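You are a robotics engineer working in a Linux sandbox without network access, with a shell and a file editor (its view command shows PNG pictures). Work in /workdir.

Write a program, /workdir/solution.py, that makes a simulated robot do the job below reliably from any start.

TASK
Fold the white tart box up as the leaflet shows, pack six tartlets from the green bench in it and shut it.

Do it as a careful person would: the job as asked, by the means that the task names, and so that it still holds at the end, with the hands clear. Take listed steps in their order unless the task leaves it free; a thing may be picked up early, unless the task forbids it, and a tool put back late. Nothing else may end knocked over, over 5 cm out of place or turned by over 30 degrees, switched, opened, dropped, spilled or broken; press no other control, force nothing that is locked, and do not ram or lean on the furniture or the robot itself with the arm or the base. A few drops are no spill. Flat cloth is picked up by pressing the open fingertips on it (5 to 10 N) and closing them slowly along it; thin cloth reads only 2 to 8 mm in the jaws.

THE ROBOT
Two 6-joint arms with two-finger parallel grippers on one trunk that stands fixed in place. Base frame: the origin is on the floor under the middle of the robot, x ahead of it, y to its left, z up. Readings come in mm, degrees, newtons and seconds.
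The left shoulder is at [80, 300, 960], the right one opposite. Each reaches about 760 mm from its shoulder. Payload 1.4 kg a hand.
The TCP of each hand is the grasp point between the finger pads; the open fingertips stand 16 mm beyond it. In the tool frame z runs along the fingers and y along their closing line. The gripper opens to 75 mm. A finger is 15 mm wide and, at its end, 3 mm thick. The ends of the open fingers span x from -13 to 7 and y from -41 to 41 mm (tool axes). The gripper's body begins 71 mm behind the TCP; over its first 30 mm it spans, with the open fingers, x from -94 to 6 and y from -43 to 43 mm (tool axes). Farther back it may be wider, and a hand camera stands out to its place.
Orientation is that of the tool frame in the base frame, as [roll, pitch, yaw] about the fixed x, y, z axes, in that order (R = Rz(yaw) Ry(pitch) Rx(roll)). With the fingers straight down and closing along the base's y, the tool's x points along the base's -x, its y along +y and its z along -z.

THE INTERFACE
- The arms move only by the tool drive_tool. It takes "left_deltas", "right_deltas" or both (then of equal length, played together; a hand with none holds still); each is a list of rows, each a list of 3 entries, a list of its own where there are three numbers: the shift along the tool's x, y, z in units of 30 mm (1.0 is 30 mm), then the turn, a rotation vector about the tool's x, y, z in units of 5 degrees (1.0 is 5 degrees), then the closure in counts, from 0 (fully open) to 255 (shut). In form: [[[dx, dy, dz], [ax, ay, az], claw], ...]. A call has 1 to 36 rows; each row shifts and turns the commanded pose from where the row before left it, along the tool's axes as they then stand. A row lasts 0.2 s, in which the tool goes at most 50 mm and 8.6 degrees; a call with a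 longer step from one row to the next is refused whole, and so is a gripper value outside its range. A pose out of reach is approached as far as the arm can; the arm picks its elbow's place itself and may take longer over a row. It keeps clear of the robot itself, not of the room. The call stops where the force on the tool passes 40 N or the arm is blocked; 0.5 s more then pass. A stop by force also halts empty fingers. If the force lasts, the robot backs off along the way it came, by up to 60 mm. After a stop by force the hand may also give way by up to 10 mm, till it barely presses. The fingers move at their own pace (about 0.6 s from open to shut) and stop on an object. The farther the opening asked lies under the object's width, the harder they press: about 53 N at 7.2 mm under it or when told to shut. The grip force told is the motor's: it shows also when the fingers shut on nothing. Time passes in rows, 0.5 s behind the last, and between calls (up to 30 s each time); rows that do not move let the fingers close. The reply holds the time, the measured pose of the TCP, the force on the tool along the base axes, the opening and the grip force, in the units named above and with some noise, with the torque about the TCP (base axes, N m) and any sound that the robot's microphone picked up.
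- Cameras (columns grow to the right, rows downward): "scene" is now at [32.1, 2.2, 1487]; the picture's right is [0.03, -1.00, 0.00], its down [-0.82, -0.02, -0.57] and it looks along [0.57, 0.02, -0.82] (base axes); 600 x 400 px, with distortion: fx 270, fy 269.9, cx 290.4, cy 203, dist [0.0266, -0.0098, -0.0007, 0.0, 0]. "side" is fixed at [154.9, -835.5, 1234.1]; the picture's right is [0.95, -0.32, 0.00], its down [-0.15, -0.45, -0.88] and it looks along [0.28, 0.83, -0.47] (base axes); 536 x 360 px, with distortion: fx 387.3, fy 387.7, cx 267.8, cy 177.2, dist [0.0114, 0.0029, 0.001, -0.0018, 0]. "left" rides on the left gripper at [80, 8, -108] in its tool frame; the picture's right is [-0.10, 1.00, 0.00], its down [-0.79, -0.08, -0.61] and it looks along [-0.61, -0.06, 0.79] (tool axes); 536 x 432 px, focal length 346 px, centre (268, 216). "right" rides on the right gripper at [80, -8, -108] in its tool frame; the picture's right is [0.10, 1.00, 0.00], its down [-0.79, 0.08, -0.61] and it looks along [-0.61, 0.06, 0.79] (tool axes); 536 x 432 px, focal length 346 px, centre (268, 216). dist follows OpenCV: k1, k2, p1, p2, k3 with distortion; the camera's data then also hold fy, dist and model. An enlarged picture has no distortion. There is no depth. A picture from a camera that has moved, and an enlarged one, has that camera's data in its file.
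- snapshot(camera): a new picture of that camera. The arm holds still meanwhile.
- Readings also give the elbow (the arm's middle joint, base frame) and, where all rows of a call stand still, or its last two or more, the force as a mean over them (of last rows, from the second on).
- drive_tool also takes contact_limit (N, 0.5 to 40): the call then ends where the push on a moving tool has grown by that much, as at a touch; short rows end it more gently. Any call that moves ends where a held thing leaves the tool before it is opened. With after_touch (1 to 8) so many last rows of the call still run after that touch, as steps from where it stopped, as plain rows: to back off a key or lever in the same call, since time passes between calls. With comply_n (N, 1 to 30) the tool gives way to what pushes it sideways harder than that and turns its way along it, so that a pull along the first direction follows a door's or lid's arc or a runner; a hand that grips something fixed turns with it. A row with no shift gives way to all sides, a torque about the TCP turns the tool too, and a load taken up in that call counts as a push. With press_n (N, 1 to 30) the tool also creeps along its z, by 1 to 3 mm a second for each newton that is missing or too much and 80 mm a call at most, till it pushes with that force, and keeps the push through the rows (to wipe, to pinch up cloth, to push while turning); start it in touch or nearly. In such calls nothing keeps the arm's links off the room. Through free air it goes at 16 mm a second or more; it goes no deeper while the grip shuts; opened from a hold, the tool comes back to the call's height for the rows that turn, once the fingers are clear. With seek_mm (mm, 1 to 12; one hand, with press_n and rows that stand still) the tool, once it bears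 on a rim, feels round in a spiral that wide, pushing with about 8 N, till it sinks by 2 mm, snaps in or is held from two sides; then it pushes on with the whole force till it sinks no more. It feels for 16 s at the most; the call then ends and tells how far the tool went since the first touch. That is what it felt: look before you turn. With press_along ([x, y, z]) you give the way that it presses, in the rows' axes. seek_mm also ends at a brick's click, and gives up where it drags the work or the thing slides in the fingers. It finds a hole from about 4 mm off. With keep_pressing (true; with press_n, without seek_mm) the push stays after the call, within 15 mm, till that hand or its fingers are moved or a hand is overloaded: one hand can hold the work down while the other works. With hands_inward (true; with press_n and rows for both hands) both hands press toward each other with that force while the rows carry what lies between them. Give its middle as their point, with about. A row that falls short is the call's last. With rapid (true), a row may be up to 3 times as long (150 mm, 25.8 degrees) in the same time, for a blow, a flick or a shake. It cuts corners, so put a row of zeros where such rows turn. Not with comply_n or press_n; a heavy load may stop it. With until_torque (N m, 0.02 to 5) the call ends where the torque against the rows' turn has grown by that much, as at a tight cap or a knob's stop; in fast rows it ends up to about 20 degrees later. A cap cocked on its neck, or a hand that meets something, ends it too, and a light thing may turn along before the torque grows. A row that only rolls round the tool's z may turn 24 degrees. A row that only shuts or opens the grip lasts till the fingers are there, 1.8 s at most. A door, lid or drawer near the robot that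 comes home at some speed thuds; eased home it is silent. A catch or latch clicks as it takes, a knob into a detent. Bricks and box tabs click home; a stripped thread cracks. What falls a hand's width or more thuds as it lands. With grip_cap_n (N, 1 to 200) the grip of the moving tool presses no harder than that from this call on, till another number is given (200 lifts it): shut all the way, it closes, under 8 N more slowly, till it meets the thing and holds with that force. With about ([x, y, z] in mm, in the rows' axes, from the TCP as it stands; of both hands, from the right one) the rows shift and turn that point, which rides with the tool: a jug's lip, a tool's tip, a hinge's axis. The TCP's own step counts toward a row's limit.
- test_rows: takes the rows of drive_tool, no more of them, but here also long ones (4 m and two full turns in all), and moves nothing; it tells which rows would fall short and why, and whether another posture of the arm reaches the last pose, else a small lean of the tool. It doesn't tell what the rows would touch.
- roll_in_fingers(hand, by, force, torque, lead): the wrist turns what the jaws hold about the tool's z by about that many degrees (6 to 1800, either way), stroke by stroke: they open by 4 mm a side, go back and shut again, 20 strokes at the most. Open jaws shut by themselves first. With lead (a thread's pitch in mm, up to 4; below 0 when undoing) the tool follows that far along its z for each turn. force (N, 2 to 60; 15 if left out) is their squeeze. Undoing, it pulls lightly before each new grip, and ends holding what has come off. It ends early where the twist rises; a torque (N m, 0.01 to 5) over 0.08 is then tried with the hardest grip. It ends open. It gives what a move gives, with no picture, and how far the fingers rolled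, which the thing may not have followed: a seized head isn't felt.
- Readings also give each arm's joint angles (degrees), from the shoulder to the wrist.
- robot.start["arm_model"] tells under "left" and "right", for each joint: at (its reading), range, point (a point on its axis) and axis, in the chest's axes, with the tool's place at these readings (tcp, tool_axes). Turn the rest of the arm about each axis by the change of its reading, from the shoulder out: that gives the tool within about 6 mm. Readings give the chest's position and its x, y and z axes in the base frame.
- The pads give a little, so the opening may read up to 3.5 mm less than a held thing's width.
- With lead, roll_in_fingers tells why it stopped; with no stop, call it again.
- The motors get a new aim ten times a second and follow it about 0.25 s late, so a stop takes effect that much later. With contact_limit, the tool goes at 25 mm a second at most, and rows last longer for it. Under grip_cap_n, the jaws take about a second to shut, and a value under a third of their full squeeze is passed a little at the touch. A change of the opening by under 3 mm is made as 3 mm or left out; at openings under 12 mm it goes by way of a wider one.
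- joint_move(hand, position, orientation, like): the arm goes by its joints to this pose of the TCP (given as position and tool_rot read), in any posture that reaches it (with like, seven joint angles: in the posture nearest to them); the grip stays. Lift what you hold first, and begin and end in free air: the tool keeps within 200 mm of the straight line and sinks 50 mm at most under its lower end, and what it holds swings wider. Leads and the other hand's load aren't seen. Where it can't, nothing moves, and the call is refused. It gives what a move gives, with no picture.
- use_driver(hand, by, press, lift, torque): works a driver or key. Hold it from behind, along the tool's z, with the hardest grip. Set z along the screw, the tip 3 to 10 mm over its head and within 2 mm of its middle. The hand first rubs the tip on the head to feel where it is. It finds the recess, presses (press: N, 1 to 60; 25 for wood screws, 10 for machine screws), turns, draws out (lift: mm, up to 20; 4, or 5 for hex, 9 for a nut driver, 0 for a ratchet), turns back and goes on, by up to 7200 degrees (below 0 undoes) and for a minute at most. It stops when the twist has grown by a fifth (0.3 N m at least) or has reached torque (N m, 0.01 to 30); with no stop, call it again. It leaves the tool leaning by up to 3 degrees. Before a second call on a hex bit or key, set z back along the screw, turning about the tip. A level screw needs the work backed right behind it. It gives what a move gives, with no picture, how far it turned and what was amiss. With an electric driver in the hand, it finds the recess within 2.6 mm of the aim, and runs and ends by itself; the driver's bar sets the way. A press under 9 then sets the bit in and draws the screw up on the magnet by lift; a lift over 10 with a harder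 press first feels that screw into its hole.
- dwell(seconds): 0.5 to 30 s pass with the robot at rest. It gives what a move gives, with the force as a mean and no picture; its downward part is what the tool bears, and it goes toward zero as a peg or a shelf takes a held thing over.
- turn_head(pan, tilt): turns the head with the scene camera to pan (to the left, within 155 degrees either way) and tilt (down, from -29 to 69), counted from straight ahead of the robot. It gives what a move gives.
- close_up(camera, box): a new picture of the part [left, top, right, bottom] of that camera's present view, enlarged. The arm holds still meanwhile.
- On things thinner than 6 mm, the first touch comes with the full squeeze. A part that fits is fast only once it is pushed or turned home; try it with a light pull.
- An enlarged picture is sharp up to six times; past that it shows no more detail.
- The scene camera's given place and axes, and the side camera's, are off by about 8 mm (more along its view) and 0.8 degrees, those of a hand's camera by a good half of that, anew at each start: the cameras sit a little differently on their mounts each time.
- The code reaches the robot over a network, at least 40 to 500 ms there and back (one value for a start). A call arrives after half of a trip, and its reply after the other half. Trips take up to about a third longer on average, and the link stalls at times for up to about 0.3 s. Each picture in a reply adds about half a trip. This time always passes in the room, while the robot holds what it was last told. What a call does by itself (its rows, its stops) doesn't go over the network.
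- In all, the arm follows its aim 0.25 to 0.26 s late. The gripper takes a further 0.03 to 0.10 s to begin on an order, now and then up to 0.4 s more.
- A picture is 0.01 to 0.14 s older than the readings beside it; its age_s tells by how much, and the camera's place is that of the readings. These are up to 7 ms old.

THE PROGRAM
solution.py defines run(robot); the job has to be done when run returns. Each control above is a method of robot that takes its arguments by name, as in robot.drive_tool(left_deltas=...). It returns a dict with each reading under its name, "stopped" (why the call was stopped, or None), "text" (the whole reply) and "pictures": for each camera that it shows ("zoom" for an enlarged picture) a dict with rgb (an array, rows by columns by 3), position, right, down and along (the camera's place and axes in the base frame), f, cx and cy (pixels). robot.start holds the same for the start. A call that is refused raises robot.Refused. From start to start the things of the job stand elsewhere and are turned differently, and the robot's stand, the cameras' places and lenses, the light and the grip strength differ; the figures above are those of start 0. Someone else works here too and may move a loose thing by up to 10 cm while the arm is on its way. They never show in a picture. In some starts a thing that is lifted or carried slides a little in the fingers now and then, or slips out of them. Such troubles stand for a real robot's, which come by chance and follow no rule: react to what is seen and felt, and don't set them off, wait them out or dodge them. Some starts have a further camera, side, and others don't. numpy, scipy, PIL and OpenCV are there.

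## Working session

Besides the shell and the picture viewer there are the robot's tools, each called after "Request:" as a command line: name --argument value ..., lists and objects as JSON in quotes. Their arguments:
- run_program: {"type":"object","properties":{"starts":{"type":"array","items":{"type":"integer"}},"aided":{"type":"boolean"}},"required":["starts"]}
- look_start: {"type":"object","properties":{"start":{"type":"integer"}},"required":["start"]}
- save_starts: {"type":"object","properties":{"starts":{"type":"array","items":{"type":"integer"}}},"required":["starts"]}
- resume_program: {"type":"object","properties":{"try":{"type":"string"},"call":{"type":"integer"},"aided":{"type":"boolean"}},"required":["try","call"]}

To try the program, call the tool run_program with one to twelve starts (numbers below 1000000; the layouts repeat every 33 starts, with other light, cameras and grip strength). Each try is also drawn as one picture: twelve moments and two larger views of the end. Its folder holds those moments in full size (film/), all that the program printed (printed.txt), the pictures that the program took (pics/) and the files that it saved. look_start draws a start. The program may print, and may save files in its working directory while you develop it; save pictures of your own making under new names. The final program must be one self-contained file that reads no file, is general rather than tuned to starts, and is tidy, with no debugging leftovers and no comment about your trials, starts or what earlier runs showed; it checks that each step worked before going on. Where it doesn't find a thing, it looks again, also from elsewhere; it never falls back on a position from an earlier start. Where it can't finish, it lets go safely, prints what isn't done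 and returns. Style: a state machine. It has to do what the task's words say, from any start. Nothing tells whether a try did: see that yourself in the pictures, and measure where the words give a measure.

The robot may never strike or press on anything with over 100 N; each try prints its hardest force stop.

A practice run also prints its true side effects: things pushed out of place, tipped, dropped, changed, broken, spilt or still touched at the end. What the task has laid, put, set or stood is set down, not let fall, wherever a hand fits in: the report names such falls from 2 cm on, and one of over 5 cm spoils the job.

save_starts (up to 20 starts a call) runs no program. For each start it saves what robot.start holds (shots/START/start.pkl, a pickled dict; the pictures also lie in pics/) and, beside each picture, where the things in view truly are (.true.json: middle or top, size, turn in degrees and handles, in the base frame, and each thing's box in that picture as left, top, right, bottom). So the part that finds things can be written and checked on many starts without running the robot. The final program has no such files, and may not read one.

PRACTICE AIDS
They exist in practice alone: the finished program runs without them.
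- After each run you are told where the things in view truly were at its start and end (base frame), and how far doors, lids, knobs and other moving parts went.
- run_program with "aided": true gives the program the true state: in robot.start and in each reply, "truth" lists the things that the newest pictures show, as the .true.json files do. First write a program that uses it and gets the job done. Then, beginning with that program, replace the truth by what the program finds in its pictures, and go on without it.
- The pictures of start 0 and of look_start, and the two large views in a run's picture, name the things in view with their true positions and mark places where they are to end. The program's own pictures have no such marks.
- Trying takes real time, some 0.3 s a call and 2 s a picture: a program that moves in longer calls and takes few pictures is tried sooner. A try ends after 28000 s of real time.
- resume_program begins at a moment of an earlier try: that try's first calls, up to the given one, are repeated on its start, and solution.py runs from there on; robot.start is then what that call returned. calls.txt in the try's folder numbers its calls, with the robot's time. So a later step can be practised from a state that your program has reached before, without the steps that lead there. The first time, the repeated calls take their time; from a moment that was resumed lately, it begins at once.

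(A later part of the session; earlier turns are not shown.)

```bash
cd /workdir; cat src/e_sight.py
```

```text
# ------------------------------------------------------------------ finding things

FILLING_HEIGHT = 15.
TARTLET = np.array([(r * cos(a), r * sin(a), z) for r, z in ((19.2, 0), (23.7, 16)) for a in range(0, 360, 6)])
HEAD_VIEWS = [(-5, 58), (6, 54), (-16, 61)]
FLAT = np.r_[60, 60, 60, 8, 8, 8, np.full(len(NAMES) - 1, .01)]
# How far, in mm and degrees, the robot may be from its drawings: the scene camera, and an arm's joints, foot and camera.
SCENE_SPREAD = np.array([6, 6, 9, .6, .6, .6])
ARM_SPREAD = np.array([1, 1, 1, 2.5, 2.5, 2.5, 5, 5, 5, .5, .5, .5, 4, 4, 4, .5, .5, .5])
TRUNK_SAG = np.array([0, 0, 0, 0, -.8, 0])
FINGER_OUTLINE = np.array([(-26.5, 0, -10), (-6, 0, TIP), (5.7, 0, TIP), (5.7, 2.7, TIP), (6.7, 6.5, -10)])


def small_move(step):
    return nudged(np.eye(4), step)


def mounting(hand, step):
    return nudged(shift(*arm_base(hand)), step + TRUNK_SAG) @ shift(*-arm_base(hand))


def in_hand_view(uv):
    """Which pixels of a hand's camera the shut fingers leave free."""
    u, v = uv[..., 0], uv[..., 1]
    return (u > 0) & (u < 536) & (v > 0) & (v < 335) & (np.abs(u - 268) > np.minimum((v - 148) * .74, 130))


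def fingertips_in(view, width):
    """The middle of the open fingertips in the camera's frame, or None. The view's camera is given in the tool's frame."""
    marks = []
    for side in 1, -1:
        outline = (FINGER_OUTLINE + [0, width / 2, 0]) * [1, side, 1]
        for a, b, count in zip(outline, outline[1:], (7, 4, 2, 9)):
            marks += [(a + (i + .5) / count * (b - a), side * unit(b - a)) for i in range(count)]
    points, along = map(np.array, zip(*marks))
    way = (view.project(points + along) - view.project(points))[:, ::-1] * [-1, 1]
    way /= np.linalg.norm(way, axis=1)[:, None]
    across, steps = np.arange(-15, 15, .6), np.arange(-2.5, 2.6, .25)
    moves = np.stack(np.meshgrid(across, across, np.arange(-12, 13, 2.)), -1).reshape(-1, 3) @ view.camera[:3, :3].T
    fall = np.maximum(-(sample(view.slope, view.project(points + moves[:, None])) * way).sum(2), 0)
    move = moves[(fall / (fall + .04)).mean(1).argmax()]
    for _ in range(3):
        uv = view.project(points + move)
        contrast = view.contrast(dict(uv=uv, way=way, darkening=np.ones(len(uv))), steps)
        peak = np.maximum(contrast - .8 * contrast.max(1)[:, None], 0)
        miss = peak @ steps / (peak.sum(1) + 1e-6)
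        trust = np.clip(contrast.max(1) - .3, 0, .3) / (1 + miss ** 2)
        slopes = ((view.project(points + move + np.eye(3)[:, None]) - uv) * way).sum(2).T
        move = move + np.linalg.lstsq(slopes * trust[:, None], miss * trust, rcond=None)[0]
    return apply(invert(view.camera), move + [0, 0, TIP]) if contrast.max(1).mean() > .47 else None


def green_level(greenness, seen):
    """The greenness that parts the bench from all else."""
    return np.percentile(greenness[seen], 93) - .11


def blank_in(view):
    """The flat blank, roughly, from its outline against the bench."""
    greenness, _, light, seen = view.plan(PLAN_X, PLAN_Y, BENCH)
    green = greenness > green_level(greenness, seen)
    white = ~green & (light > np.median(light[green & seen]) - .1)
    image = np.pad(np.where(white, 1, -1) * seen, 60).astype(np.float32)
    found = []
    for yaw in range(0, 360, 3):
        inside = np.zeros((181, 181), np.uint8)
        for outline in OUTLINES.values():
            cv2.fillPoly(inside, [np.round((outline @ turn(UP, yaw).T)[:, 1::-1] / CELL + 90).astype(np.int32)], 1)
        band = cv2.dilate(inside, np.ones((9, 9))) - inside
        template = (inside / inside.sum() - band / band.sum()).astype(np.float32)
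        _, score, _, (j, i) = cv2.minMaxLoc(cv2.matchTemplate(image, template, cv2.TM_CCORR))
        found.append((score, PLAN_X[0] + (i + 30) * CELL, PLAN_Y[0] + (j + 30) * CELL, yaw))
    return Box(lying(*max(found)[1:]))


def tartlet_fit(view, foot, sink=.01):
    """Draws a tartlet onto the outline of its crust. Gives the middle of its foot, whose height may be off by sink."""
    crust, start = view.colour[..., 0] - view.colour[..., 2], foot
    ways, spread = np.array([heading(a)[:2] for a in range(0, 360, 10)]), np.array([20, 20, sink])
    for reach in np.array([8, 5, 3, 2]) * view.f / np.linalg.norm(foot - view.camera[:3, 3]):
        points = foot + TARTLET[(view.project(foot + TARTLET) @ ways.T).argmax(0)]
        uv, steps = view.project(points), np.arange(-reach - 2, reach + 2.1, .5)
        spots = uv[:, None] + ways[:, None] * steps[:, None]
        profile = sample(crust, spots)
        fall = np.maximum(profile[:, :-6] - profile[:, 6:], 0) * (profile[:, 6:] < np.percentile(profile, 25) + .35)
        fall *= sample(view.open, spots)[:, 3:-3] * (fall > .6 * fall.max(1)[:, None])
        miss = fall @ steps[3:-3] / (fall.sum(1) + 1e-6)
        slopes = ((view.project(points + np.eye(3)[:, None]) - uv) * ways).sum(2).T
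        step = np.zeros(3)
        for softness in reach, reach / 2, reach / 3:
            weights = np.clip(fall.max(1) - .1, 0, .3) / (1 + ((miss - slopes @ step) / softness) ** 2)
            step = np.linalg.solve(slopes.T * weights @ slopes + np.diag(spread ** -2.), slopes.T * weights @ miss + (start - foot) / spread ** 2)
        foot = foot + step
    return foot


def tartlets_in(view, xs, ys, ground=BENCH):
    """The middles (x, y) of the tartlets over a grid, found by their red fruit."""
    cell = xs[1] - xs[0]
    _, redness, _, seen = view.plan(xs, ys, ground + FILLING_HEIGHT)
    red = (seen & (redness > np.percentile(redness[seen], 20) + .57)).astype(np.float32)
    i, j = np.indices((2 * round(34 / cell) + 1,) * 2) - round(34 / cell)
    inner, outer = np.hypot(i, j) * cell < 19, (np.hypot(i, j) * cell > 28) & (np.hypot(i, j) * cell < 34)
    score = cv2.filter2D(red, -1, inner / inner.sum() - outer / outer.sum(), borderType=cv2.BORDER_CONSTANT)
    spots = []
    while score.max() > .25:
        i, j = np.unravel_index(score.argmax(), score.shape)
        spots.append(tartlet_fit(view, np.array([xs[i], ys[j], ground]))[:2])
        cv2.circle(score, (int(j), int(i)), round(34 / cell), 0, -1)
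    return spots


def tartlet_balls(spots, ground=BENCH):
    ring = [(0, 0, 9, 11)] + [(14.5 * cos(a), 14.5 * sin(a), 9, 11) for a in range(0, 360, 45)]
    return np.array([np.add([*spot, ground, 0], ball) for spot in spots for ball in ring]).reshape(-1, 4)


class Sight(Rig):
    """Keeps track of the box (self.box), the tartlets and the bench."""

    def __init__(self, robot):
        super().__init__(robot)
        self.eyes = {hand: invert(read_pose(robot.start, hand)) @ camera_pose(robot.start['pictures'][hand]) for hand in SIGN}
        self.tips_seen = {hand: fingertips_in(View(robot.start['pictures'][hand], self.eyes[hand]), robot.start[hand + '_grip_width'])
                          for hand in SIGN}
        self.eye_errors = dict.fromkeys(('scene', *SIGN), np.eye(4))
        self.box = self.before = self.head = None
        self.unsure, self.tartlets, self.awkward, self.head_turns = (), [], [], 0

    def things(self):
        card = np.vstack([box.points() for box in (self.box, self.before) if box] + [[0, 0, BENCH]])
        return np.vstack([np.c_[card, np.full(len(card), 2.)], tartlet_balls(self.tartlets)])

    def reach(self, arm, T, width):
        self.travel(arm, T, width, self.things())
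        if arm.adrift:
            with suppress(self.robot.Refused):
                self.jump(arm, T)

    def park(self, arm):
        """Takes a hand out of the scene camera's way."""
        T = pose([245, 485 * SIGN[arm.hand], 955], frame(-UP, [-1, -.5 * SIGN[arm.hand], 0]))
        if apart(arm.aim, T)[0] > 30:
            self.reach(arm, T, arm.width)

    def enlarge(self, points, margin):
        """A close-up by the scene camera of these points and what is round them."""
        uv = self.head.project(np.vstack([points + [x, y, 0] for x in (-margin, margin) for y in (-margin, margin)]))
        box = np.r_[np.maximum(uv.min(0), 0), np.minimum(uv.max(0), self.head.size)]
        picture = self.robot.close_up(camera='scene', box=box.tolist())['pictures']['zoom']
        view = View(picture, camera_pose(picture) @ self.eye_errors['scene'])
        for arm in self.left, self.right:
            view.hide(arm.balls(arm.pose, arm.opening))
        return view

    def overview(self):
        return self.enlarge(np.array([[x, y, BENCH] for x in (240, 780) for y in (-650, 400)]), 20)

    def flat_fit(self, view, box, reach, turns):
        """The flat blank as a camera sees it, how doubtful that is, and how well it agrees."""
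        _, box = max((view.shifted(box.moved(box.place @ spin(UP, yaw)), reach) for yaw in turns), key=lambda found: found[0])
        box, doubt = view.fit(box, box, FLAT, (12, 8, 6, 4, 3, 2, 2))
        agreed, shown = view.agreement(box)
        return box, doubt[:6, :6], agreed / (shown + 10)

    def aim_head(self):
        """Turns the head to the next of its views of the bench."""
        pan, tilt = HEAD_VIEWS[self.head_turns % len(HEAD_VIEWS)]
        self.head_turns += 1
        self.take(self.robot.turn_head(pan=pan, tilt=tilt))
        picture = self.robot.snapshot(camera='scene')['pictures']['scene']
        self.head = Lens(picture, camera_pose(picture))

    def find_blank(self):
        rough = blank_in(self.overview())
        view = self.enlarge(rough.points(), 35)
        box, doubt, agreement = self.flat_fit(view, rough, 24, (-3, 0, 3))
        log('blank', rough.place[:2, 3], bearing(rough.place[:, 0]), offset(rough.place, box.place), agreement * 100)
        if agreement < .3:
            raise Setback('the flat box is not to be seen')
        self.box = Box(levelled(box.place))
        self.sightings = [('scene', view.camera @ invert(self.eye_errors['scene']), view.camera, box.place, doubt)]
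        self.adjust()
        self.chart_bench()

    def adjust(self):
        """Finds the blank's place and the errors of the cameras and the arms that best explain all that they have seen."""
        start, spread = self.box.place, np.r_[100, 100, 30, SCENE_SPREAD, ARM_SPREAD, ARM_SPREAD]

        def unpack(x):
            return nudged(start, np.r_[x[:2], 0, 0, 0, x[2]]), small_move(x[3:9]), {'left': x[9:27], 'right': x[27:]}

        def misses(x):
            place, scene, arms = unpack(x)
            rows = []
            for (name, read, assumed, seen, _), scale in zip(self.sightings, scales):
                camera = read @ scene if name == 'scene' else (
                    mounting(name, arms[name][6:12]) @ forward(name, read + arms[name][:6]) @ self.eyes[name] @ small_move(arms[name][12:]))
                miss = scale @ offset(seen, assumed @ invert(camera) @ place)
                rows.append(miss / (1 + miss @ miss / 40) ** .4)
            for hand, tips in self.tips_seen.items():
                if tips is not None:
                    rows.append((apply(invert(self.eyes[hand] @ small_move(arms[hand][12:])), [0, 0, TIP]) - tips) / (.6, .6, 1.3))
            return np.concatenate(rows + [x / spread])

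        play = np.diag([.8, .8, .8, .15, .15, .15]) ** 2
        scales = [np.linalg.inv(np.linalg.cholesky(doubt + play / (25 if name == 'scene' else 1))) for name, *_, doubt in self.sightings]
        result = least_squares(misses, np.zeros(len(spread)), x_scale=spread, ftol=1e-4)
        place, self.eye_errors['scene'], arms = unpack(result.x)
        self.box = Box(place)
        for arm in self.left, self.right:
            errors = arms[arm.hand]
            arm.offsets, arm.mount, self.eye_errors[arm.hand] = errors[:6], mounting(arm.hand, errors[6:12]), small_move(errors[12:])
        self.result = result

    def chart_bench(self):
        """Maps the green bench: its free top, its near edge, and the fence that the leaflet and the wall make behind it."""
        view = self.overview()
        greenness, _, _, seen = view.plan(PLAN_X, PLAN_Y, BENCH)
        green = cv2.medianBlur((seen & (greenness > green_level(greenness, seen))).astype(np.uint8), 3)
        top = green.copy()
        for outline in OUTLINES.values():
            cells = np.round((apply(self.box.place, outline)[:, 1::-1] - [PLAN_Y[0], PLAN_X[0]]) / CELL).astype(np.int32)
            cv2.polylines(cv2.fillPoly(top, [cells], 1), [cells], True, 1, 3)
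        spots = tartlets_in(view, np.arange(180, 800, 2.), np.arange(-400, 500, 2.))
        for x, y in spots:
            cv2.circle(top, [round((y - PLAN_Y[0]) / CELL), round((x - PLAN_X[0]) / CELL)], round(42 / CELL), 1, -1)
        _, parts = cv2.connectedComponents(cv2.morphologyEx(top, cv2.MORPH_CLOSE, np.ones((3, 3))))
        top = parts == parts[tuple(np.round((self.box.place[:2, 3] - [PLAN_X[0], PLAN_Y[0]]) / CELL).astype(int))]
        columns = top.sum(0) * CELL > 150
        self.edge = np.median(PLAN_X[top.argmax(0)][columns]) + 8
        self.bench = top & (PLAN_X > self.edge)[:, None]
        backs = np.where(columns & (PLAN_Y > -600), PLAN_X[len(PLAN_X) - 1 - top[::-1].argmax(0)], PLAN_X[-1])
        self.left.fence = self.right.fence = minimum_filter1d(median_filter(backs, 15), 9)
        self.find_tartlets()

    def on_bench(self, spot, margin):
        i, j = np.round((spot - [PLAN_X[0], PLAN_Y[0]]) / CELL).astype(int)
        cells = round(margin / CELL)
        return min(i, j) >= cells and self.bench[i - cells:i + cells + 1, j - cells:j + cells + 1].all()

    def find_tartlets(self):
        xs, ys = np.arange(self.edge - 20, 800, 1.5), np.arange(-350, PLAN_Y[self.bench.any(0)].max(), 1.5)
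        view = self.enlarge(np.array([[x, y, BENCH] for x in xs[[0, -1]] for y in ys[[0, -1]]]), 10)
        self.tartlets = [spot for spot in tartlets_in(view, xs, ys, BENCH + 1) if self.on_bench(spot, 0)]

    def hand_view(self, arm):
        """A picture by a hand's camera, and the joints' readings that go with it."""
        picture = self.robot.snapshot(camera=arm.hand)['pictures'][arm.hand]
        q = inverse(arm.hand, camera_pose(picture) @ invert(self.eyes[arm.hand]))
        return View(picture, arm.place(q) @ self.eyes[arm.hand] @ self.eye_errors[arm.hand]), q

    def viewpoints(self, arm, count):
        """Poses, as unlike each other as may be, from which a hand's camera sees much of the flat blank."""
        dice, eye, other = np.random.default_rng(self.head_turns), self.eyes[arm.hand], self.other(arm)
        lens, rim = Lens(self.robot.start['pictures'][arm.hand], eye), apply(self.box.place, RIM_POINT[RIM_JOINED < 0][::4])
        found = []
        for _ in range(6000):
            R = from_rotvec([*dice.normal(0, 30, 2), 0]) @ frame(-UP, heading(dice.uniform(0, 360)))
            target = apply(self.box.place, [dice.uniform(-60, 60), dice.uniform(-120, 220), 0])
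            T = pose(target - R @ (eye[:3, 3] + dice.uniform(240, 420) * unit([-.45, 0, .89])), R)
            if T[2, 3] > BENCH + 70 and (R @ eye[:3, 2])[2] < -.6 and in_hand_view(lens.project(apply(invert(T), rim))).mean() > .5:
                if arm.room(T, 0, other) > 8 and arm.solve(T)[1] > -25 and arm.solve(T)[2] < 145:
                    found.append(arm.solve(T))
        chosen = found[:1]
        while len(chosen) < min(count, len(found)):
            chosen.append(found[cdist(found, chosen, w=[2, 2, 1, 1, 1, .4], metric='euclidean').min(1).argmax()])
        return [arm.place(q) for q in sorted(chosen, key=lambda q: q[5])]

    def calibrate(self):
        """Lets each hand look at the blank from many sides, to learn where the hand truly is."""
        for arm in self.right, self.left:
            good = 0
            for T in self.viewpoints(arm, 11):
                try:
                    self.reach(arm, T, 0)
                except Setback:
                    continue
                self.take(self.robot.dwell(seconds=.6))
                view, q = self.hand_view(arm)
                view.open *= in_hand_view(np.stack(np.meshgrid(*map(np.arange, view.size)), -1))
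                box, doubt, agreement = self.flat_fit(view, self.box, 20 if good > 2 else 56, (-2, 0, 2) if good > 2 else range(-6, 7, 2))
                if agreement > .3:
                    good += 1
                    self.sightings.append((arm.hand, q, view.camera, box.place, doubt))
                    if good < 5:
                        self.adjust()
            self.park(arm)
            if good < 6:
                raise Setback(f'the {arm.hand} camera did not see the box often enough')
        self.adjust()
        box, _, agreement = self.flat_fit(self.enlarge(self.box.points(), 35), self.box, 24, (0,))
        if agreement < .3 or apart(self.box.place, box.place)[0] > 4:
            raise Setback('the box was moved while the hands looked at it')
        self.chart_bench()

    def expect(self, box, *unsure):
        """Notes what the box should be like after the coming move, and which of its angles are then to be measured."""
        self.before, self.box, self.unsure = self.before or self.box, box, tuple(dict.fromkeys(self.unsure + unsure))

    def match(self, view, guess, reach, turns, spans, lifted=False):
        """Fits the box to a view, starting this far round a guess; spans tells between which angles its creases are sought."""
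        spread = np.r_[15, 15, (10, 5, 5) if lifted else (.7, .15, .15), 4, [12 if name in spans else 2 for name in NAMES[1:]]]
        _, box = max((view.shifted(guess.moved(guess.place @ spin(UP, yaw)), reach) for yaw in turns), key=lambda found: found[0])
        for ranges in (8, 6, 4), (5, 4, 3, 2, 2):
            for name, (least, most) in spans.items():
                angles = np.arange(max(least, -12), most, 2.5)
                trials = [box.bent({name: angle}) for angle in angles]
                if name == 'lid' and 'back wall' in spans:
                    slope = sum(max(trials, key=lambda trial: view.agreement(trial)[0]).angles[part] for part in LID[:2])
                    trials += [box.bent({'lid': angle, 'back wall': slope - angle}) for angle in angles if abs(slope - angle - 48) < 50]
                box = max(trials, key=lambda trial: view.agreement(trial)[0] - abs(trial.angles[name] - guess.angles[name]) / 60)
            settled = guess.bent({name: box.angles[name] for name in spans})
            box, _ = view.fit(box, settled.moved(guess.place if lifted else levelled(box.place)), spread, ranges)
        return (*view.agreement(box), box if lifted else box.moved(levelled(box.place)))

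    def look(self, lifted=False):
        """Finds the box and its angles anew: first as it should be, then otherwise folded, then farther off."""
        def search(guesses, reach, turns, spans):
            view = self.enlarge(np.vstack([box.points() for box in guesses]), max(reach, 28) + 10)
            agreed, shown, box = max((self.match(view, guess, reach, turns, spans, lifted) for guess in guesses), key=lambda found: found[0])
            self.report(view, box, agreed, shown, lifted)
            return agreed / (shown + 10), box

        def between(names, below, above):
            return {name: (min(box.angles[name] for box in states) - below, max(box.angles[name] for box in states) + above) for name in names}

        states = [box for box in (self.box, self.before) if box]
        usual, wide = between(self.unsure, 15, 22), between(LID if self.clicks > 1 else FRONT, 45, 45)
        found = [search(states, 28, (-4, 0, 4), usual)]
        if found[0][0] < .28:
            agreement, box = search(states, 4, (0,), {**usual, **wide})
            found.append((agreement - .02, box))
        for reach, turns in (132, range(-40, 41, 4)), (280, range(-70, 71, 5)):
            if max(agreement for agreement, _ in found) < .24:
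                place = search(states, reach, turns, usual)[1].place
                found.append(search([state.moved(place) for state in states], 28, (-4, 0, 4), {**usual, **wide}))
        agreement, box = max(found, key=lambda item: item[0])
        if agreement < .19:
            raise Setback('the box cannot be made out')
        self.box, self.before, self.unsure = box, None, ()

    def confirm(self):
        """Makes sure, with a hand about to touch it, that the box still is where it was seen."""
        view = self.enlarge(self.box.points(), 38)
        near, far = (self.match(view, self.box, reach, (0,), {}) for reach in (4, 28))
        agreed, shown, box = far if far[0] > 1.15 * near[0] else near
        self.report(view, box, agreed, shown, 'confirm')
        distance, angle = apart(self.box.place, box.place)
        if shown > 40 and (agreed < .15 * shown or distance > 7 or angle > 4):
            raise Setback('the box is not where it was')
```

```bash
cd /workdir; cat src/f_hands.py src/j_job.py src/z_run.py
```

```text
# ------------------------------------------------------------------ taking hold of the card


def along_panel(angle, depth, along=0., lean=0., flip=1):
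    """In a crease's frame: the fingers lie along a panel that stands at this angle, their tips at depth from the crease."""
    return spin([0, -1, 0], angle) @ pose([depth, along, 0], turn(UP, lean) @ frame([-1, 0, 0], [0, flip, 0])) @ shift(z=-TIP)


def astride(tilt, inner, width, along, lean, flip):
    """In a crease's frame: one fingertip stands on the card at x = inner, and the hand is tipped inward about it."""
    return shift(inner, along, CARD / 2) @ spin([0, -1, 0], tilt) @ shift(width / 2) @ along_panel(90, 0, 0, lean, flip)


def jaws_at_edge(crease, span, slope, skew, overlap, choice):
    """Pose and opening of jaws at this slope that reach over the edge of a panel which still lies askew between them."""
    gap = overlap * np.tan(np.radians(skew))
    across = shift(z=gap / 2 - span * sin(skew))
    return crease @ spin([0, -1, 0], slope) @ across @ along_panel(0, span * cos(skew) - overlap, *choice), gap


def leading_tip(inward, height, tilt, width, along, lean, flip):
    """In a crease's frame: the inner fingertip is at this place, and the fingers point inward by tilt."""
    return shift(-inward, along, height) @ spin([0, -1, 0], 90 - tilt) @ shift(z=-width / 2) @ along_panel(0, 0, 0, lean, flip)


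class Hands(Sight):
    """Pressing on the box, pinching it and carrying it."""

    def standing(self, *spared):
        """Balls on the tartlets and on the card that stands off the bench, but for these panels."""
        card = self.box.points(spared)
        card = card[card[:, 2] > BENCH + 12]
        return np.vstack([np.c_[card, np.zeros(len(card))], tartlet_balls(self.tartlets)])

    def approach(self, arm, far, near, width, confirm=True):
        """Brings a hand by way of far to near, just short of the box."""
        self.reach(arm, far, width)
        if confirm:
            self.confirm()
        self.move(arm, near)
        self.settle(arm)

    def withdraw(self, arm, step):
        """Shifts the hand by as much of this step as the arm allows."""
        for part in 1, .8, .6, .4, .2:
            T = shift(*np.multiply(step, part)) @ arm.aim
            if joint_room(arm.solve(T)) > 1 and arm.room(T, arm.width) > min(arm.room(arm.aim, arm.width), 1) - .4:
                return self.move(arm, T, push=(0, 0, 0), rest=0)

    def let_go(self, arm, width, step):
        self.move(arm, arm.aim, width=width, push=(0, 0, 0), rest=3, grip_cap_n=200, yielding=True)
        arm.way_down = None
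        self.withdraw(arm, step)

    def check_pinch(self, arm, what, thinnest=1, thickest=8):
        self.show(arm, 'pinch')
        if not thinnest < arm.opening < thickest:
            raise Setback(f'the jaws did not close on the {what}')

    def plan_press(self, arm, spots, rival):
        """A pose of the shut hand with its fingertips on one of these spots, as upright as may be."""
        things = self.standing()

        def place(choice):
            spot, tilt, swing, roll = choice
            way = heading(bearing(spot - arm_base(arm.hand)) + swing) * sin(tilt) - UP * cos(tilt)
            return fingertips(spot, heading(roll), way)

        def score(choice):
            T = place(choice)
            room = min(arm.leeway([T, shift(z=45) @ T], 0, rival, things), (apply(T, hand_hull(0))[:, 2].min() - BENCH - 18) / 2)
            return min(room, 10) - .12 * choice[1] if room > 3 else None

        return place(best([(spot, tilt, swing, roll) for spot in spots for tilt in (0, 15, 25, 35, 45)
                           for swing in (range(-90, 91, 30) if tilt else (0,)) for roll in range(0, 360, 30)], score, 'holding the box'))

    def press(self, arm, T, force, confirm=True):
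        """Sets the shut fingertips down at T and pushes down."""
        self.approach(arm, shift(z=40) @ T, shift(z=9) @ T, 0, confirm)
        T = shift(z=-3) @ T
        self.move(arm, [T, (T, None, -force * UP)], step=5, rest=0)
        self.show(arm, 'press')

    def release(self, arm):
        self.move(arm, arm.aim, push=(0, 0, 0), rest=0)
        self.withdraw(arm, 45 * UP)

    def plan_grip(self, arms, walls, places):
        """An arm, and a pose in which it pinches one of these walls and can hold the box at places: (place, rival's balls)."""
        things = self.standing(*(name for name in PANELS if name not in hanging_on('back wall')))

        def place(choice):
            _, wall, *grip = choice
            return self.box.crease(wall) @ shift(-3 * (wall == 'front wall')) @ along_panel(self.box.angles[wall], 30, *grip)

        def score(choice):
            arm, T = choice[0], place(choice)
            room = arm.leeway([T, shift(z=50) @ T], 24, self.other(arm), things)
            for P, rival in places:
                room = min(room, arm.room(P @ invert(self.box.place) @ T, 3, rival)) if room > 3 else room
            return min(room, 12) - .03 * abs(choice[3]) - .01 * abs(choice[2]) if room > 3 else None

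        choice = best([(arm, wall, along, lean, flip) for arm in arms for wall in walls for along in (-35, -18, 0, 18, 35)
                       for lean in (-50, -40, -30, -20, 20, 30, 40, 50) for flip in (1, -1)], score, 'holding the box')
        return choice[0], place(choice)

    def grip(self, arm, T):
        """Comes down on an upright wall and pinches it."""
        self.approach(arm, shift(z=50) @ T, shift(z=35) @ T, 24)
        self.move(arm, T, step=7)
        self.move(arm, T, width=0, rest=4)
        self.check_pinch(arm, 'wall', 1, 13)

    def carry(self, arm, target, lift=3):
        """Takes the box that the arm holds to target, just over the bench."""
        start, grip = self.box.place, invert(self.box.place) @ arm.aim
        self.expect(self.box.moved(target))
        self.move(arm, [shift(z=lift) @ blend(start, target, t) @ grip for t in np.linspace(0, 1, 10)] + [target @ grip], step=15, twist=4)
        arm.way_down = levelled(target) @ grip

    def will_do(self, place, plan):
        """Whether the box has room at place, and plan finds poses for the hands there."""
        box, self.box = self.box, self.box.moved(place)
        try:
            x, y, _ = self.box.points().T
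            return x.min() > DECK[0] + 6 and (np.interp(y, PLAN_Y, self.left.fence) - x).min() > 5 and plan() is not None
        except Setback:
            return False
        finally:
            self.box = box

    def ready(self, plan, places, walls, tolerance=22, lift=3):
        """Whether the box lies about at one of these places, so that plan works. If not, it is carried by one of these walls
        to a place that will do. Places where the step has gone wrong twice come last."""
        def awkward(place):
            return sum(alike(place, other, 9) for other in self.awkward) // 2

        here = self.box.place
        nearby = [here] * any(alike(here, place, tolerance) for place in places)
        for place in sorted(nearby + [place for place in places if not alike(here, place, 9)], key=awkward):
            if not self.will_do(place, plan):
                continue
            if place is here:
                return True
            try:
                arm, T = self.plan_grip((self.left, self.right), walls, [(blend(here, place, t), None) for t in (.5, 1)])
            except Setback:
                continue
            log('bring', place[:2, 3], bearing(place[:, 0]))
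            self.grip(arm, T)
            self.carry(arm, place, lift)
            self.let_go(arm, 24, 50 * UP)
            return False
        raise Setback('there is no place for the box where the hands can work on it')

# ------------------------------------------------------------------ the job as a state machine

State = namedtuple('State', 'goal reached action tries')


class Job(Shutting):
    """In each state the robot looks, and acts till it sees the state's goal reached; then it goes on to the next state."""

    def __init__(self, robot):
        super().__init__(robot)
        self.state, self.tries, self.surveyed, self.informed = 0, 0, False, False
        self.packed_at = np.eye(4)

    def states(self):
        def folding(name, least, action, tries):
            return State(f'folding the {name}', lambda: self.box.angles[name] >= least, partial(self.with_room, action), tries)

        def slack_wings():
            return [name for name in WINGS if self.box.angles[name] < 88]

        return [
            State('finding the box and the tartlets', lambda: self.surveyed, self.survey, 5),
            State('making room for the box', lambda: not any(map(self.in_the_way, self.tartlets)), self.make_room, 12),
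            *[folding(name, 73, partial(self.raise_side, name), 12) for name in SIDES],
            *[folding(name, 68, partial(self.fold_front_ear, name), 10) for name in ('far front ear', 'near front ear')],
            folding('inner wall', 22, self.start_inner_wall, 12),
            State('locking the front wall', self.locked, partial(self.with_room, self.roll_front), 10),
            *[folding(name, 78, partial(self.fold_back_ear, name), 10) for name in ('far back ear', 'near back ear')],
            folding('back wall', 30, self.raise_back, 8),
            State('folding the wings', lambda: not slack_wings(), lambda: self.fold_wings(slack_wings()), 8),
            State('folding the flap', lambda: self.box.angles['flap'] >= 52, self.fold_flap, 8),
            State('packing the six tartlets', lambda: sum(map(self.seated, self.tartlets)) == 6, self.pack, 30),
            State('shutting the box', lambda: lid_slope(self.box) < 2.5, self.shut, 8),
        ]

    def survey(self):
        self.aim_head()
        self.find_blank()
        self.calibrate()
        if len(self.tartlets) != 6:
            raise Setback('six tartlets are not to be seen')
        self.surveyed = True

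    def observe(self):
        for arm in self.right, self.left:
            self.park(arm)
        if self.surveyed:
            self.look()
            self.find_tartlets()
            if self.locked():
                self.box = self.box.bent(LOCKED)
        self.informed = True

    def recover(self):
        """Sets down what the hands hold, lets go and backs off."""
        for arm in self.right, self.left:
            if arm.way_down is not None and arm.opening > 1:
                with suppress(Setback, self.robot.Refused):
                    self.move(arm, arm.way_down, push=(0, 0, 0), step=12, twist=4)
            if arm.pose[2, 3] < BENCH + 150:
                with suppress(Setback, self.robot.Refused):
                    arm.goal = arm.joints.copy()
                    self.let_go(arm, np.clip(arm.opening + 12, 60, OPEN) * (arm.opening > 1), -75 * arm.aim[:3, 2])
            arm.way_down = None

    def work(self):
        states = self.states()
        while self.state < len(states):
            state = states[self.state]
            if self.informed and state.reached():
                self.state, self.tries, self.awkward = self.state + 1, 0, []
                self.mark(state.goal)
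            elif self.tries == state.tries:
                print('Not done:', '; '.join(state.goal for state in states[self.state:]))
                return
            else:
                self.tries += 1
                try:
                    if not self.informed:
                        self.observe()
                    if not state.reached():
                        self.informed = False
                        state.action()
                        self.observe()
                except (Setback, self.robot.Refused) as trouble:
                    print(f'Setback in {state.goal}: {trouble}')
                    self.trouble(trouble)
                    self.awkward += [self.box.place] if self.surveyed else []
                    self.recover()
        print('The box is folded, packed and shut.')

def run(robot):
    Job(robot).work()
```

```bash
cd /workdir; cat src/g_fold.py
```

```text
# ------------------------------------------------------------------ folding

SIDES = ('near side', 'far side')
WINGS = ('far wing', 'near wing')
LOCKED = {'front wall': 90, 'wall top': 83, 'inner wall': 97, 'near side': 89.5, 'far side': 89.5, 'near front ear': 90, 'far front ear': 90}
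# Places for the box: farther from the robot than the bench asks for, y, and turn.
WORK_PLACES = [(0, -215, 180), (0, -215, 191), (0, -200, 172), (0, -235, 198), (0, -250, 174), (0, -175, 170), (-15, -250, 198), (15, -215, 191)]
PACKING_PLACES = [(0, -140, 176), (0, -140, 190), (0, -150, 165), (25, -140, 176), (-25, -140, 176), (0, -110, 182), (0, -175, 176)]
INNER_WALL = ('inner wall', (-25, 0, 25), 46, 5)
# The way of the leading fingertip that rolls the front wall over: inward of the crease, height, tilt, opening.
RAISE = [(-135, 40, 52, 0), (-124, 9, 52, 0), (-71, 9, 52, 0), (-65, 24, 52, 0), (-54, 42, 53, 10), (-39, 56, 54, 22), (-23, 64, 55, 30),
         (-6, 68, 55, 34), (12, 67, 52, 38)]
ROLL = [(24, 62, 44, 46), (33, 50, 28, 47), (35, 40, 12, 46), (32, 30, 0, 42)]
SQUEEZE = [(28, 31, 0, 32), (22, 31, 0, 25), (16, 30, 0, 18), (10, 30, 0, 10)]


class Folding(Hands):
    """The leaflet's steps. Card springs back, so each crease is taken well past where it is to stand, and held there."""

    def work_places(self):
        x = min(max(self.edge + 68, 365), np.interp(-215, PLAN_Y, self.left.fence) - 165)
        return [lying(x + more, y, yaw) for more, y, yaw in WORK_PLACES]

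    def packing_places(self):
        return [lying(max(self.edge + 90, 400) + more, y, yaw) for more, y, yaw in PACKING_PLACES]

    def plan_prise(self, name, spots, span, inset):
        """Where the jaws stand astride a panel, how far they can tip, the panel's extent and their opening."""
        arm, crease, angle = self.right, self.box.crease(name), self.box.angles[name]
        extent = span * cos(angle) + CARD / 2 * sin(angle)
        width = min(extent + inset + 10, OPEN)
        level = -np.degrees(CARD / width) - .9
        other, things = self.other(arm), self.standing(*hanging_on(name))

        def most_tilt(choice):
            T = crease @ astride(level, -inset, width, *choice)
            room = arm.leeway([T, T @ shift(z=-55), shift(x=-14) @ T], width, other, things)
            if room <= 3:
                return None
            tilt = next((k for k in range(5, 60, 5) if arm.room(crease @ astride(k, -inset, extent, *choice), extent, other, things) <= 3), 60)
            return tilt - 5, min(room, 10)

        def score(choice):
            found = most_tilt(choice)
            return found and sum(found) - .2 * abs(choice[1]) - .02 * abs(choice[0])

        choice = best([(a, lean, flip) for a in spots for lean in (0, -15, 15) for flip in (1, -1)], score, 'lifting the ' + name)
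        return choice, level, most_tilt(choice)[0], extent, width

    def prise(self, name, spots, span, inset):
        """Lifts a panel that lies on the bench: the jaws take it from its crease to its edge, and the hand tips inward."""
        arm, crease, angle = self.right, self.box.crease(name), self.box.angles[name]
        choice, level, tilt, extent, width = self.plan_prise(name, spots, span, inset)
        forces = (21, 14) if angle < 15 else (13, 10)
        log('prise', name, angle, choice, tilt)
        T, height = crease @ astride(level, -inset, width, *choice), span * sin(angle)
        self.approach(arm, T @ shift(z=-height - 40), T @ shift(z=-height - 12), width)
        self.expect(self.box.bent({name: max(angle + 12, 20)}), name)
        T = shift(z=-3) @ T
        self.move(arm, T @ shift(z=-8), rest=0)
        self.move(arm, [T, (T, None, -forces[0] * UP)], step=5)
        self.move(arm, T, width=0, rest=5, grip_cap_n=15)
        held = arm.opening
        self.show(arm, 'held')
        if held > extent - 11:
            inner = -inset + (width - held) / 2
            self.move(arm, [(shift(z=-3) @ crease @ astride(k, inner, held, *choice), 0, -np.interp(k, [20, 45], forces) * UP)
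                            for k in np.r_[np.arange(level + 4, tilt, 4), tilt]], rest=0, twist=9, grip_cap_n=15, yielding=True)
        self.show(arm, 'tilted')
        self.move(arm, [(shift(z=6) @ arm.aim, None, (0, 0, 0)), (shift(z=10) @ arm.aim, min(arm.opening + 16, OPEN))],
                  width=min(arm.opening + 4, OPEN), grip_cap_n=200, yielding=True)
        self.move(arm, T @ shift(z=-55), twist=8, rest=0)

    def plan_pinch(self, name, place):
        """How to close the jaws on a side that stands a little open, and how far it can be folded with the box at place."""
        arm, crease, angle, span = self.right, self.box.crease(name), self.box.angles[name], WIDTHS[name]
        moved, other, plans = self.box.moved(place).crease(name), self.other(arm), []
        for ahead in 0, 12, 24, 34, 44, 52, 58:
            start = angle + ahead
            if angle < 15 or start > max(95, angle):
                continue
            lowest = max(5 * cos(ahead) / sin(angle), (4 + (span * sin(ahead) + 11) * cos(start)) / sin(start))
            for choice in [(a, lean, flip) for a in (0, -40, 40) for lean in (0, -15, 15, -30, 30) for flip in (1, -1)]:
                overlap = min(span * cos(ahead) - lowest - .12 * abs(choice[1]), 26)
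                if overlap < 13:
                    continue
                closing = [jaws_at_edge(crease, span, start, skew, overlap, choice) for skew in np.linspace(ahead, 0, 8)]
                entry = closing[0][0]
                room = arm.leeway([entry, entry @ shift(z=-45), closing[-1]], closing[0][1] + 19, other)
                if room <= 3:
                    continue
                top = next((a for a in range(80, 155, 5) if arm.room(moved @ along_panel(a, span - overlap, *choice), 3, other) <= 3), 155) - 5
                if top >= 120:
                    value = top + min(room, 10) + .5 * min(overlap, 20) - .2 * ahead - .15 * abs(choice[1]) - .03 * abs(choice[0])
                    plans.append((value, (start, top, closing, (span - overlap, *choice))))
        return max(plans, key=lambda plan: plan[0])[1] if plans else None

    def raise_side(self, name):
        """Prises a side up till the jaws can pinch it; pinched, it takes the box to its work place and is folded."""
        arm, place = self.right, self.work_places()[0]
        plan = self.plan_pinch(name, place)
        if plan is None:
            return self.prise(name, (0, -40, 40), WIDTHS[name], 6)
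        start, top, closing, grip = plan
        log('fold', name, start, top, np.round(grip))
        here, there, upright = self.box.crease(name), self.box.moved(place).crease(name), max(start, 80)

        def arc(crease, first, last, count):
            return [crease @ along_panel(a, *grip) for a in np.linspace(first, last, count)]

        poses, widths = zip(*closing)
        self.approach(arm, poses[0] @ shift(z=-45), poses[0] @ shift(z=-30), widths[0] + 19)
        self.expect(self.box.bent({name: sprung(upright)}), name)
        self.move(arm, poses[0], step=6)
        self.move(arm, [(poses[0], widths[0] + 8)] + list(zip(poses[:1] + poses, widths + (0,))), rest=3, yielding=True)
        self.check_pinch(arm, name)
        self.expect(self.box.moved(place).bent({name: sprung(top) + 3}), *hanging_on(name))
        self.move(arm, arc(here, start, upright, 6) + arc(there, upright, upright, 1), step=14, twist=5)
        self.move(arm, arc(there, upright, top, 10), twist=8)
        self.take(self.robot.dwell(seconds=12))
        self.show(arm, 'top')
        self.move(arm, arc(there, top, 83, 9), twist=8)
        self.let_go(arm, 30, -50 * arm.aim[:3, 2])

    def ear_pose(self, name, angle, side_angle, flip, lean):
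        crease = self.box.bent({PANELS[name][0]: side_angle}).crease(name)
        upward = np.sign(crease[2, 1])
        return crease @ along_panel(angle, 41, upward * 29, (90 + lean) * upward, flip)

    def ear_entry(self, name, ahead, side, *grip):
        """The pose in which the open jaws come down on an ear as it stands."""
        angle, halfway = self.box.angles[name], (self.box.angles[PANELS[name][0]] + side) / 2
        return pose(self.ear_pose(name, angle + ahead / 3, halfway, *grip)[:3, 3], self.ear_pose(name, angle + ahead, side, *grip)[:3, :3])

    def plan_ear(self, name, target, sides):
        """How to pinch an ear from above and turn it to target, and the poses that this takes."""
        arm, angle = self.right, self.box.angles[name]

        def poses(choice):
            ahead, *grip = choice
            return [self.ear_pose(name, a, *grip) for a in np.linspace(angle + ahead, target, 9)] + [
                self.ear_pose(name, 85, *grip) @ shift(z=-40), self.ear_entry(name, *choice) @ shift(z=-42)]

        def score(choice):
            room = arm.leeway(poses(choice), 20)
            return min(room, 10) - .1 * choice[0] - .2 * abs(choice[1] - 86) - .15 * abs(choice[3]) if room > 2.5 else None

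        choice = best([(ahead, side, flip, lean) for ahead in (0, 12, 24) for side in sides for flip in (1, -1) for lean in (0, -12, 12)],
                      score, 'folding the ' + name)
        return choice, poses(choice)

    def fold_ear(self, name, choice, target, seconds):
        """Turns an ear about its upright crease, while the other hand holds the box."""
        arm, angle, side = self.right, self.box.angles[name], PANELS[name][0]
        ahead, *grip = choice
        log(name, angle, choice)
        T, entry = self.ear_pose(name, angle + ahead, *grip), self.ear_entry(name, *choice)
        width = 26 + abs(self.box.angles[side] - grip[0]) * .6 + ahead * .7
        self.approach(arm, entry @ shift(z=-42), entry @ shift(z=-30), width, confirm=False)
        self.move(arm, entry, step=6)
        self.move(arm, (T, 0), step=3, rest=3, yielding=True)
        self.check_pinch(arm, name)
        rest = sprung(target) + seconds / 4
        self.expect(self.box.bent({name: rest}), name, side)
        self.move(arm, [self.ear_pose(name, a, *grip) for a in np.linspace(angle + ahead, target, 21)], twist=8)
        self.take(self.robot.dwell(seconds=seconds))
        self.show(arm, 'top')
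        self.move(arm, [self.ear_pose(name, a, *grip) for a in np.linspace(target, rest, 10)], twist=8)
        self.let_go(arm, 26, -45 * arm.aim[:3, 2])

    def fold_front_ear(self, name):
        def plan():
            spots = [(x, -152, CARD) for x in ((35, 0, -30) if name == 'far front ear' else (-60, -30, 0))]
            choice, poses = self.plan_ear(name, 150, (78, 86))
            return choice, self.plan_press(self.left, apply(self.box.place, spots), self.right.sweep(poses, 20))

        if self.ready(plan, self.work_places(), SIDES):
            choice, T = plan()
            self.press(self.left, T, 10)
            self.look()
            self.fold_ear(name, choice, 150, 5)
            self.release(self.left)

    def fold_back_ear(self, name):
        def plan():
            walls = [wall for wall in (*SIDES, 'front wall') if wall != PANELS[name][0]]
            choice, poses = self.plan_ear(name, 155, (90,))
            return choice, self.plan_grip([self.left], walls, [(self.box.place, self.right.sweep(poses, 10))])

        if self.ready(plan, self.work_places(), SIDES):
            choice, grip = plan()
            self.grip(*grip)
            self.look()
            self.fold_ear(name, choice, 155, 15)
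            self.let_go(self.left, 24, 50 * UP)

    def start_inner_wall(self):
        if self.ready(lambda: (self.plan_prise(*INNER_WALL), self.plan_roll()), self.work_places(), SIDES):
            self.prise(*INNER_WALL)

    def plan_upright(self, name, rival):
        """How the jaws stand astride a side with one fingertip on the floor: their pose when open, then their pose and opening
        when they have set the side upright, and how far back they are clear of it."""
        arm, crease, span = self.right, self.box.crease(name), WIDTHS[name]
        things = self.standing(*hanging_on(name))
        inset, tilt = min(50, OPEN - 10 - span * cos(self.box.angles[name])), 8
        width = CARD / 2 + inset * cos(tilt) + span * cos(95 - tilt)

        def place(choice, opening):
            return shift(z=-2) @ crease @ astride(tilt, -inset, opening, *choice)

        def score(choice):
            room = min(arm.room(place(choice, OPEN), OPEN, rival, things), arm.room(place(choice, OPEN) @ shift(z=-75), OPEN))
            return min(room, 12) - .05 * abs(choice[1]) - .1 * abs(choice[0]) if room > 3 else None

        choice = best([(a, lean, flip) for a in (0, -20, -40) for lean in (0, -15, 15, -28, 28, -40, 40) for flip in (1, -1)],
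                      score, 'holding the ' + name)
        return place(choice, OPEN), (place(choice, width), width), span / cos(choice[1])

    def rolling(self, points, lean):
        return [(self.box.crease('front wall') @ leading_tip(*point, 47, lean, 1), point[3]) for point in points]

    def plan_roll(self):
        """The left hand's lean for the roll, and the right hand's hold on the far side."""
        def score(lean):
            room = self.left.leeway(self.rolling(RAISE + ROLL + SQUEEZE, lean), None, None, tartlet_balls(self.tartlets))
            return min(room, 10) - .2 * abs(lean - 21) if room > 3.5 else None

        lean = best([15, 18, 21, 24, 27, 30], score, 'the front wall')
        self.plan_lock(self.left.sweep(self.rolling(SQUEEZE[-1:], lean), None), 4)
        return lean, self.plan_upright('far side', self.left.sweep(self.rolling(RAISE + ROLL, lean), None))

    def roll_front(self):
        """The left hand shovels the front wall up, rolls the inner wall over the ears and squeezes the two together."""
        if not self.ready(self.plan_roll, self.work_places(), SIDES):
            return
        left, right, path = self.left, self.right, self.rolling
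        lean, (T, upright, clear) = self.plan_roll()
        log('roll', lean)
        self.approach(right, T @ shift(z=-clear - 25), T @ shift(z=-clear - 10), OPEN)
        self.move(right, [T @ shift(z=-12), T, (T, None, -14 * UP)], step=8, rest=0)
        self.show(right, 'hold')
        self.look()
        axes = self.box.crease('front wall')[:3, :3]
        raising = [(*item, axes @ unit([-point[1], 0, -point[0]]) * 1.5) for item, point in zip(path(RAISE, lean), RAISE)]
        self.approach(left, raising[0][0], raising[0][0], 0, confirm=False)
        self.expect(self.box.bent({'front wall': 48, 'wall top': 25, 'inner wall': 62}), *hanging_on('front wall'))
        self.move(left, path(RAISE[1:3], lean), step=9)
        self.move(left, raising[3:-1], step=9, twist=4, yielding=True)
        self.show(left, 'up')
        self.move(right, upright, step=2)
        self.move(left, raising[-1:], step=9, twist=4, yielding=True)
        for item, point in zip(path(ROLL, lean), ROLL):
            for _ in range(4):
                self.track(left, [item], 16, step=9, twist=4, yielding=True)
                if left.pose[2, 3] - left.aim[2, 3] < 6 or point[2] > 20:
                    break
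            self.show(left, 'roll')
        self.move(left, left.aim, push=-4 * UP, yielding=True)
        self.move(right, right.aim, width=upright[1] + 7, yielding=True)
        for item in path(SQUEEZE, lean):
            self.move(left, [item], step=9, rest=2, yielding=True)
        self.move(left, left.aim, width=0, push=(0, 0, 0), rest=4, yielding=True)
        self.check_pinch(left, 'rolled wall', 6, 11.5)
        self.let_go(right, OPEN, -70 * right.aim[:3, 2])
        self.mark('squeezed')
        self.lock_front()

    def plan_lock(self, rival, least):
        """Where the right fingertips press on the wall's top. Under load the command lies well beside the hand and needs room, too."""
        arm, crease = self.right, self.box.crease('front wall')

        def place(choice):
            along, roll, lean = choice
            return fingertips(apply(crease, [-3.5, along, 56]), crease[:3, :3] @ heading(roll), crease[:3, :3] @ [0, sin(lean), -cos(lean)])

        def score(choice):
            room, q = arm.leeway([place(choice), shift(z=40) @ place(choice)], 0, rival), arm.solve(place(choice))
            loaded = gap_between(arm.cover(q + arm.give(q) @ (-30 * UP), 0), rival) / 3 + 2
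            return min(room, loaded, 8) - .02 * abs(choice[0]) - 3 * abs(sin(choice[1])) - .2 * choice[2] if room > least else None

        return place(best([(a, roll, lean) for a in (-55, -70, -85) for roll in range(0, 360, 30) for lean in (0, 8, 16)], score, 'the wall top'))

    def lock_front(self):
        """The right hand presses on the rolled wall's top while the left one works the inner wall till both tabs click home."""
        left, right = self.left, self.right
        T = self.plan_lock(np.vstack([left.cover(q, 12) for q in (left.goal, left.joints)]), 0)
        slack, inward = self.box, -self.box.crease('front wall')[:3, 0]
        self.expect(self.box.bent(LOCKED))
        self.move(right, right.aim, width=0, rest=2)
        self.press(right, T, 20, confirm=False)
        if right.pose[2, 3] < T[2, 3] - 13:
            raise Setback('the fingertips missed the top of the front wall')
        for attempt in range(8):
            if self.clicks > 1:
                break
            if attempt == 1:
                self.move(left, shift(z=BENCH + 13 - apply(left.pose, [0, 0, TIP])[2]) @ left.aim, step=6, yielding=True)
            if attempt in (2, 4, 6):
                T = shift(*inward * {2: 2, 4: -5, 6: 3}[attempt]) @ T
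                self.move(right, [(right.aim, None, (0, 0, 0)), shift(z=8) @ T], step=5)
                self.settle(right)
                self.move(right, [shift(z=-3) @ T, (shift(z=-3) @ T, None, -14 * UP)], step=5, rest=0)
            self.move(left, left.aim, width=0, rest=5, grip_cap_n=200 if attempt % 2 else 5, yielding=True)
            self.move(right, right.aim, push=-28 * UP, rest=2)
            self.show(right, 'pressed')
            self.move(left, left.aim, width=12.5, rest=4, grip_cap_n=200, yielding=True)
            self.show(left, 'eased')
        self.before = slack
        self.release(right)
        self.let_go(left, 26 if self.clicks > 1 else 60, 55 * UP)

    def locked(self):
        return self.clicks > 1 and self.box.angles['front wall'] > 76

    def plan_back(self):
        """The right hand's poses that roll the tray, held by a side, from flat to upright over its back crease."""
        arm, box = self.right, self.box
        hinge = box.crease('back wall')

        def poses(choice, count):
            slide, wall, *grip = choice
            T = box.crease(wall) @ along_panel(90, 23, 0, *grip)
            return [hinge @ shift(-slide * min(a / 25, 1), 0, min(a / 4, 2)) @ spin([0, 1, 0], a) @ invert(hinge) @ T for a in np.linspace(0, 90, count)]

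        def score(choice):
            room = arm.leeway(poses(choice, 7), 9, self.other(arm))
            return min(room, 12) - .1 * abs(choice[2]) - .02 * choice[0] if room > 3 else None

        return poses(best([(slide, wall, lean, flip) for slide in (60, 120) for wall in SIDES for lean in (-30, -15, 15, 30) for flip in (1, -1)],
                          score, 'raising the back wall'), 19)

    def raise_back(self):
        """Rolls the tray over its back crease while the lid lies on the bench, and sets it down again."""
        if not self.ready(self.plan_back, self.work_places(), SIDES):
            return
        arm, poses = self.right, self.plan_back()
        self.grip(arm, poses[0])
        self.expect(self.box.bent({'back wall': 39}), 'back wall')
        arm.way_down = arm.aim
        self.move(arm, poses, step=14, twist=5)
        self.take(self.robot.dwell(seconds=20))
        self.show(arm, 'top')
        self.move(arm, poses[::-1], step=14, twist=5)
        self.let_go(arm, 24, 50 * UP)

    def plan_lid_fold(self, box, name, target, rival=None):
        """How the right hand pinches a wing from its upper end, or the flap from its edge: its pose by the panel's angle."""
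        arm, start = self.right, box.angles[name]

        def place(choice, angle, part):
            _, tilt, along, lean, flip = choice
            crease = box.bent({'back wall': box.angles['back wall'] + tilt * part}).crease(name)
            return crease @ along_panel(angle, 22 if name == 'flap' else 29, along, lean, flip)

        def poses(choice):
            path = [place(choice, np.interp(t, [0, 1], [start + choice[0], target]), t) for t in np.linspace(0, 1, 7)]
            return path + [path[0] @ shift(z=-50), place(choice, sprung(target), 0) @ shift(z=-45)]

        def score(choice):
            room = arm.leeway(poses(choice), 20, rival)
            return min(room, 10) - .15 * choice[0] - .06 * abs(choice[1]) - .02 * abs(choice[2]) if room > 3 else None

        if name == 'flap':
            grips = [(tilt, along, lean, flip) for tilt in (0, -15, -30) for along in (0, -40, 40) for lean in (0, -25, 25) for flip in (1, -1)]
        else:
            up = 1 if name == 'near wing' else -1
            grips = [(tilt, up * 38, up * lean, up) for tilt in (0, 15, 30) for lean in (72, 62, 82)]
        choice = best([(ahead, *grip) for ahead in (0, 15, 30) for grip in grips], score, 'folding the ' + name)
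        return choice[0], lambda angle, part: place(choice, angle, part), poses(choice)

    def fold_on_lid(self, name, target, seconds):
        """Folds a wing or the flap, while the left hand holds the tray."""
        arm, start = self.right, self.box.angles[name]
        ahead, place, _ = self.plan_lid_fold(self.box, name, target, self.other(arm))
        entry = pose(place(start + ahead / 3, 0)[:3, 3], place(start + ahead, 0)[:3, :3])
        self.approach(arm, entry @ shift(z=-50), entry @ shift(z=-32), 30 + .7 * ahead, confirm=False)
        self.move(arm, entry, step=6)
        self.move(arm, (place(start + ahead, 0), 0), step=3, rest=3, yielding=True)
        self.check_pinch(arm, name)
        rest = sprung(target) + seconds / 5
        self.expect(self.box.bent({name: rest}), name)
        self.move(arm, [place(np.interp(t, [0, 1], [start + ahead, target]), t) for t in np.linspace(0, 1, 20)], twist=8)
        self.take(self.robot.dwell(seconds=seconds))
        self.show(arm, 'top')
        self.move(arm, [place(np.interp(t, [0, 1], [rest, target]), t) for t in np.linspace(1, 0, 10)], twist=8)
        self.let_go(arm, 30, -45 * arm.aim[:3, 2])
        self.park(arm)

    def plan_wings(self, names):
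        """Where the tray is held tipped for the wings, and the left hand's grip on it."""
        for more, y, yaw in (0, -160, 125), (-20, -160, 125), (0, -160, 115), (20, -160, 125), (-20, -190, 120):
            tipped = lying(max(self.edge + 110, 432) + more, y, yaw) @ shift(y=-80) @ spin([1, 0, 0], 15) @ shift(y=80)
            with suppress(Setback):
                swept = np.vstack([self.right.sweep(self.plan_lid_fold(self.box.moved(tipped), name, 157)[2], 20) for name in names])
                return tipped, self.plan_grip([self.left], ['front wall'], [(tipped, swept), (self.packing_places()[0], None)])
        raise Setback('no pose of the hands will do for the wings')

    def fold_wings(self, names):
        """The left hand turns the tray and tips it forward, which brings the wings within the right hand's reach."""
        if not self.ready(partial(self.plan_wings, names), self.work_places() + self.packing_places(), SIDES):
            return
        tipped, grip = self.plan_wings(names)
        self.grip(*grip)
        self.carry(self.left, tipped)
        for name in names:
            self.look(lifted=True)
            self.fold_on_lid(name, 157, 30)
        self.look(lifted=True)
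        self.carry(self.left, self.packing_places()[0])
        self.let_go(self.left, 24, 50 * UP)

    def fold_flap(self):
        def plan():
            swept = self.right.sweep(self.plan_lid_fold(self.box, 'flap', 124)[2], 20)
            return self.plan_grip([self.left], ['front wall'], [(self.box.place, swept)])

        if self.ready(plan, self.packing_places(), (*SIDES, 'front wall')):
            self.grip(*plan())
            self.look()
            self.fold_on_lid('flap', 124, 1)
            self.let_go(self.left, 24, 50 * UP)
```

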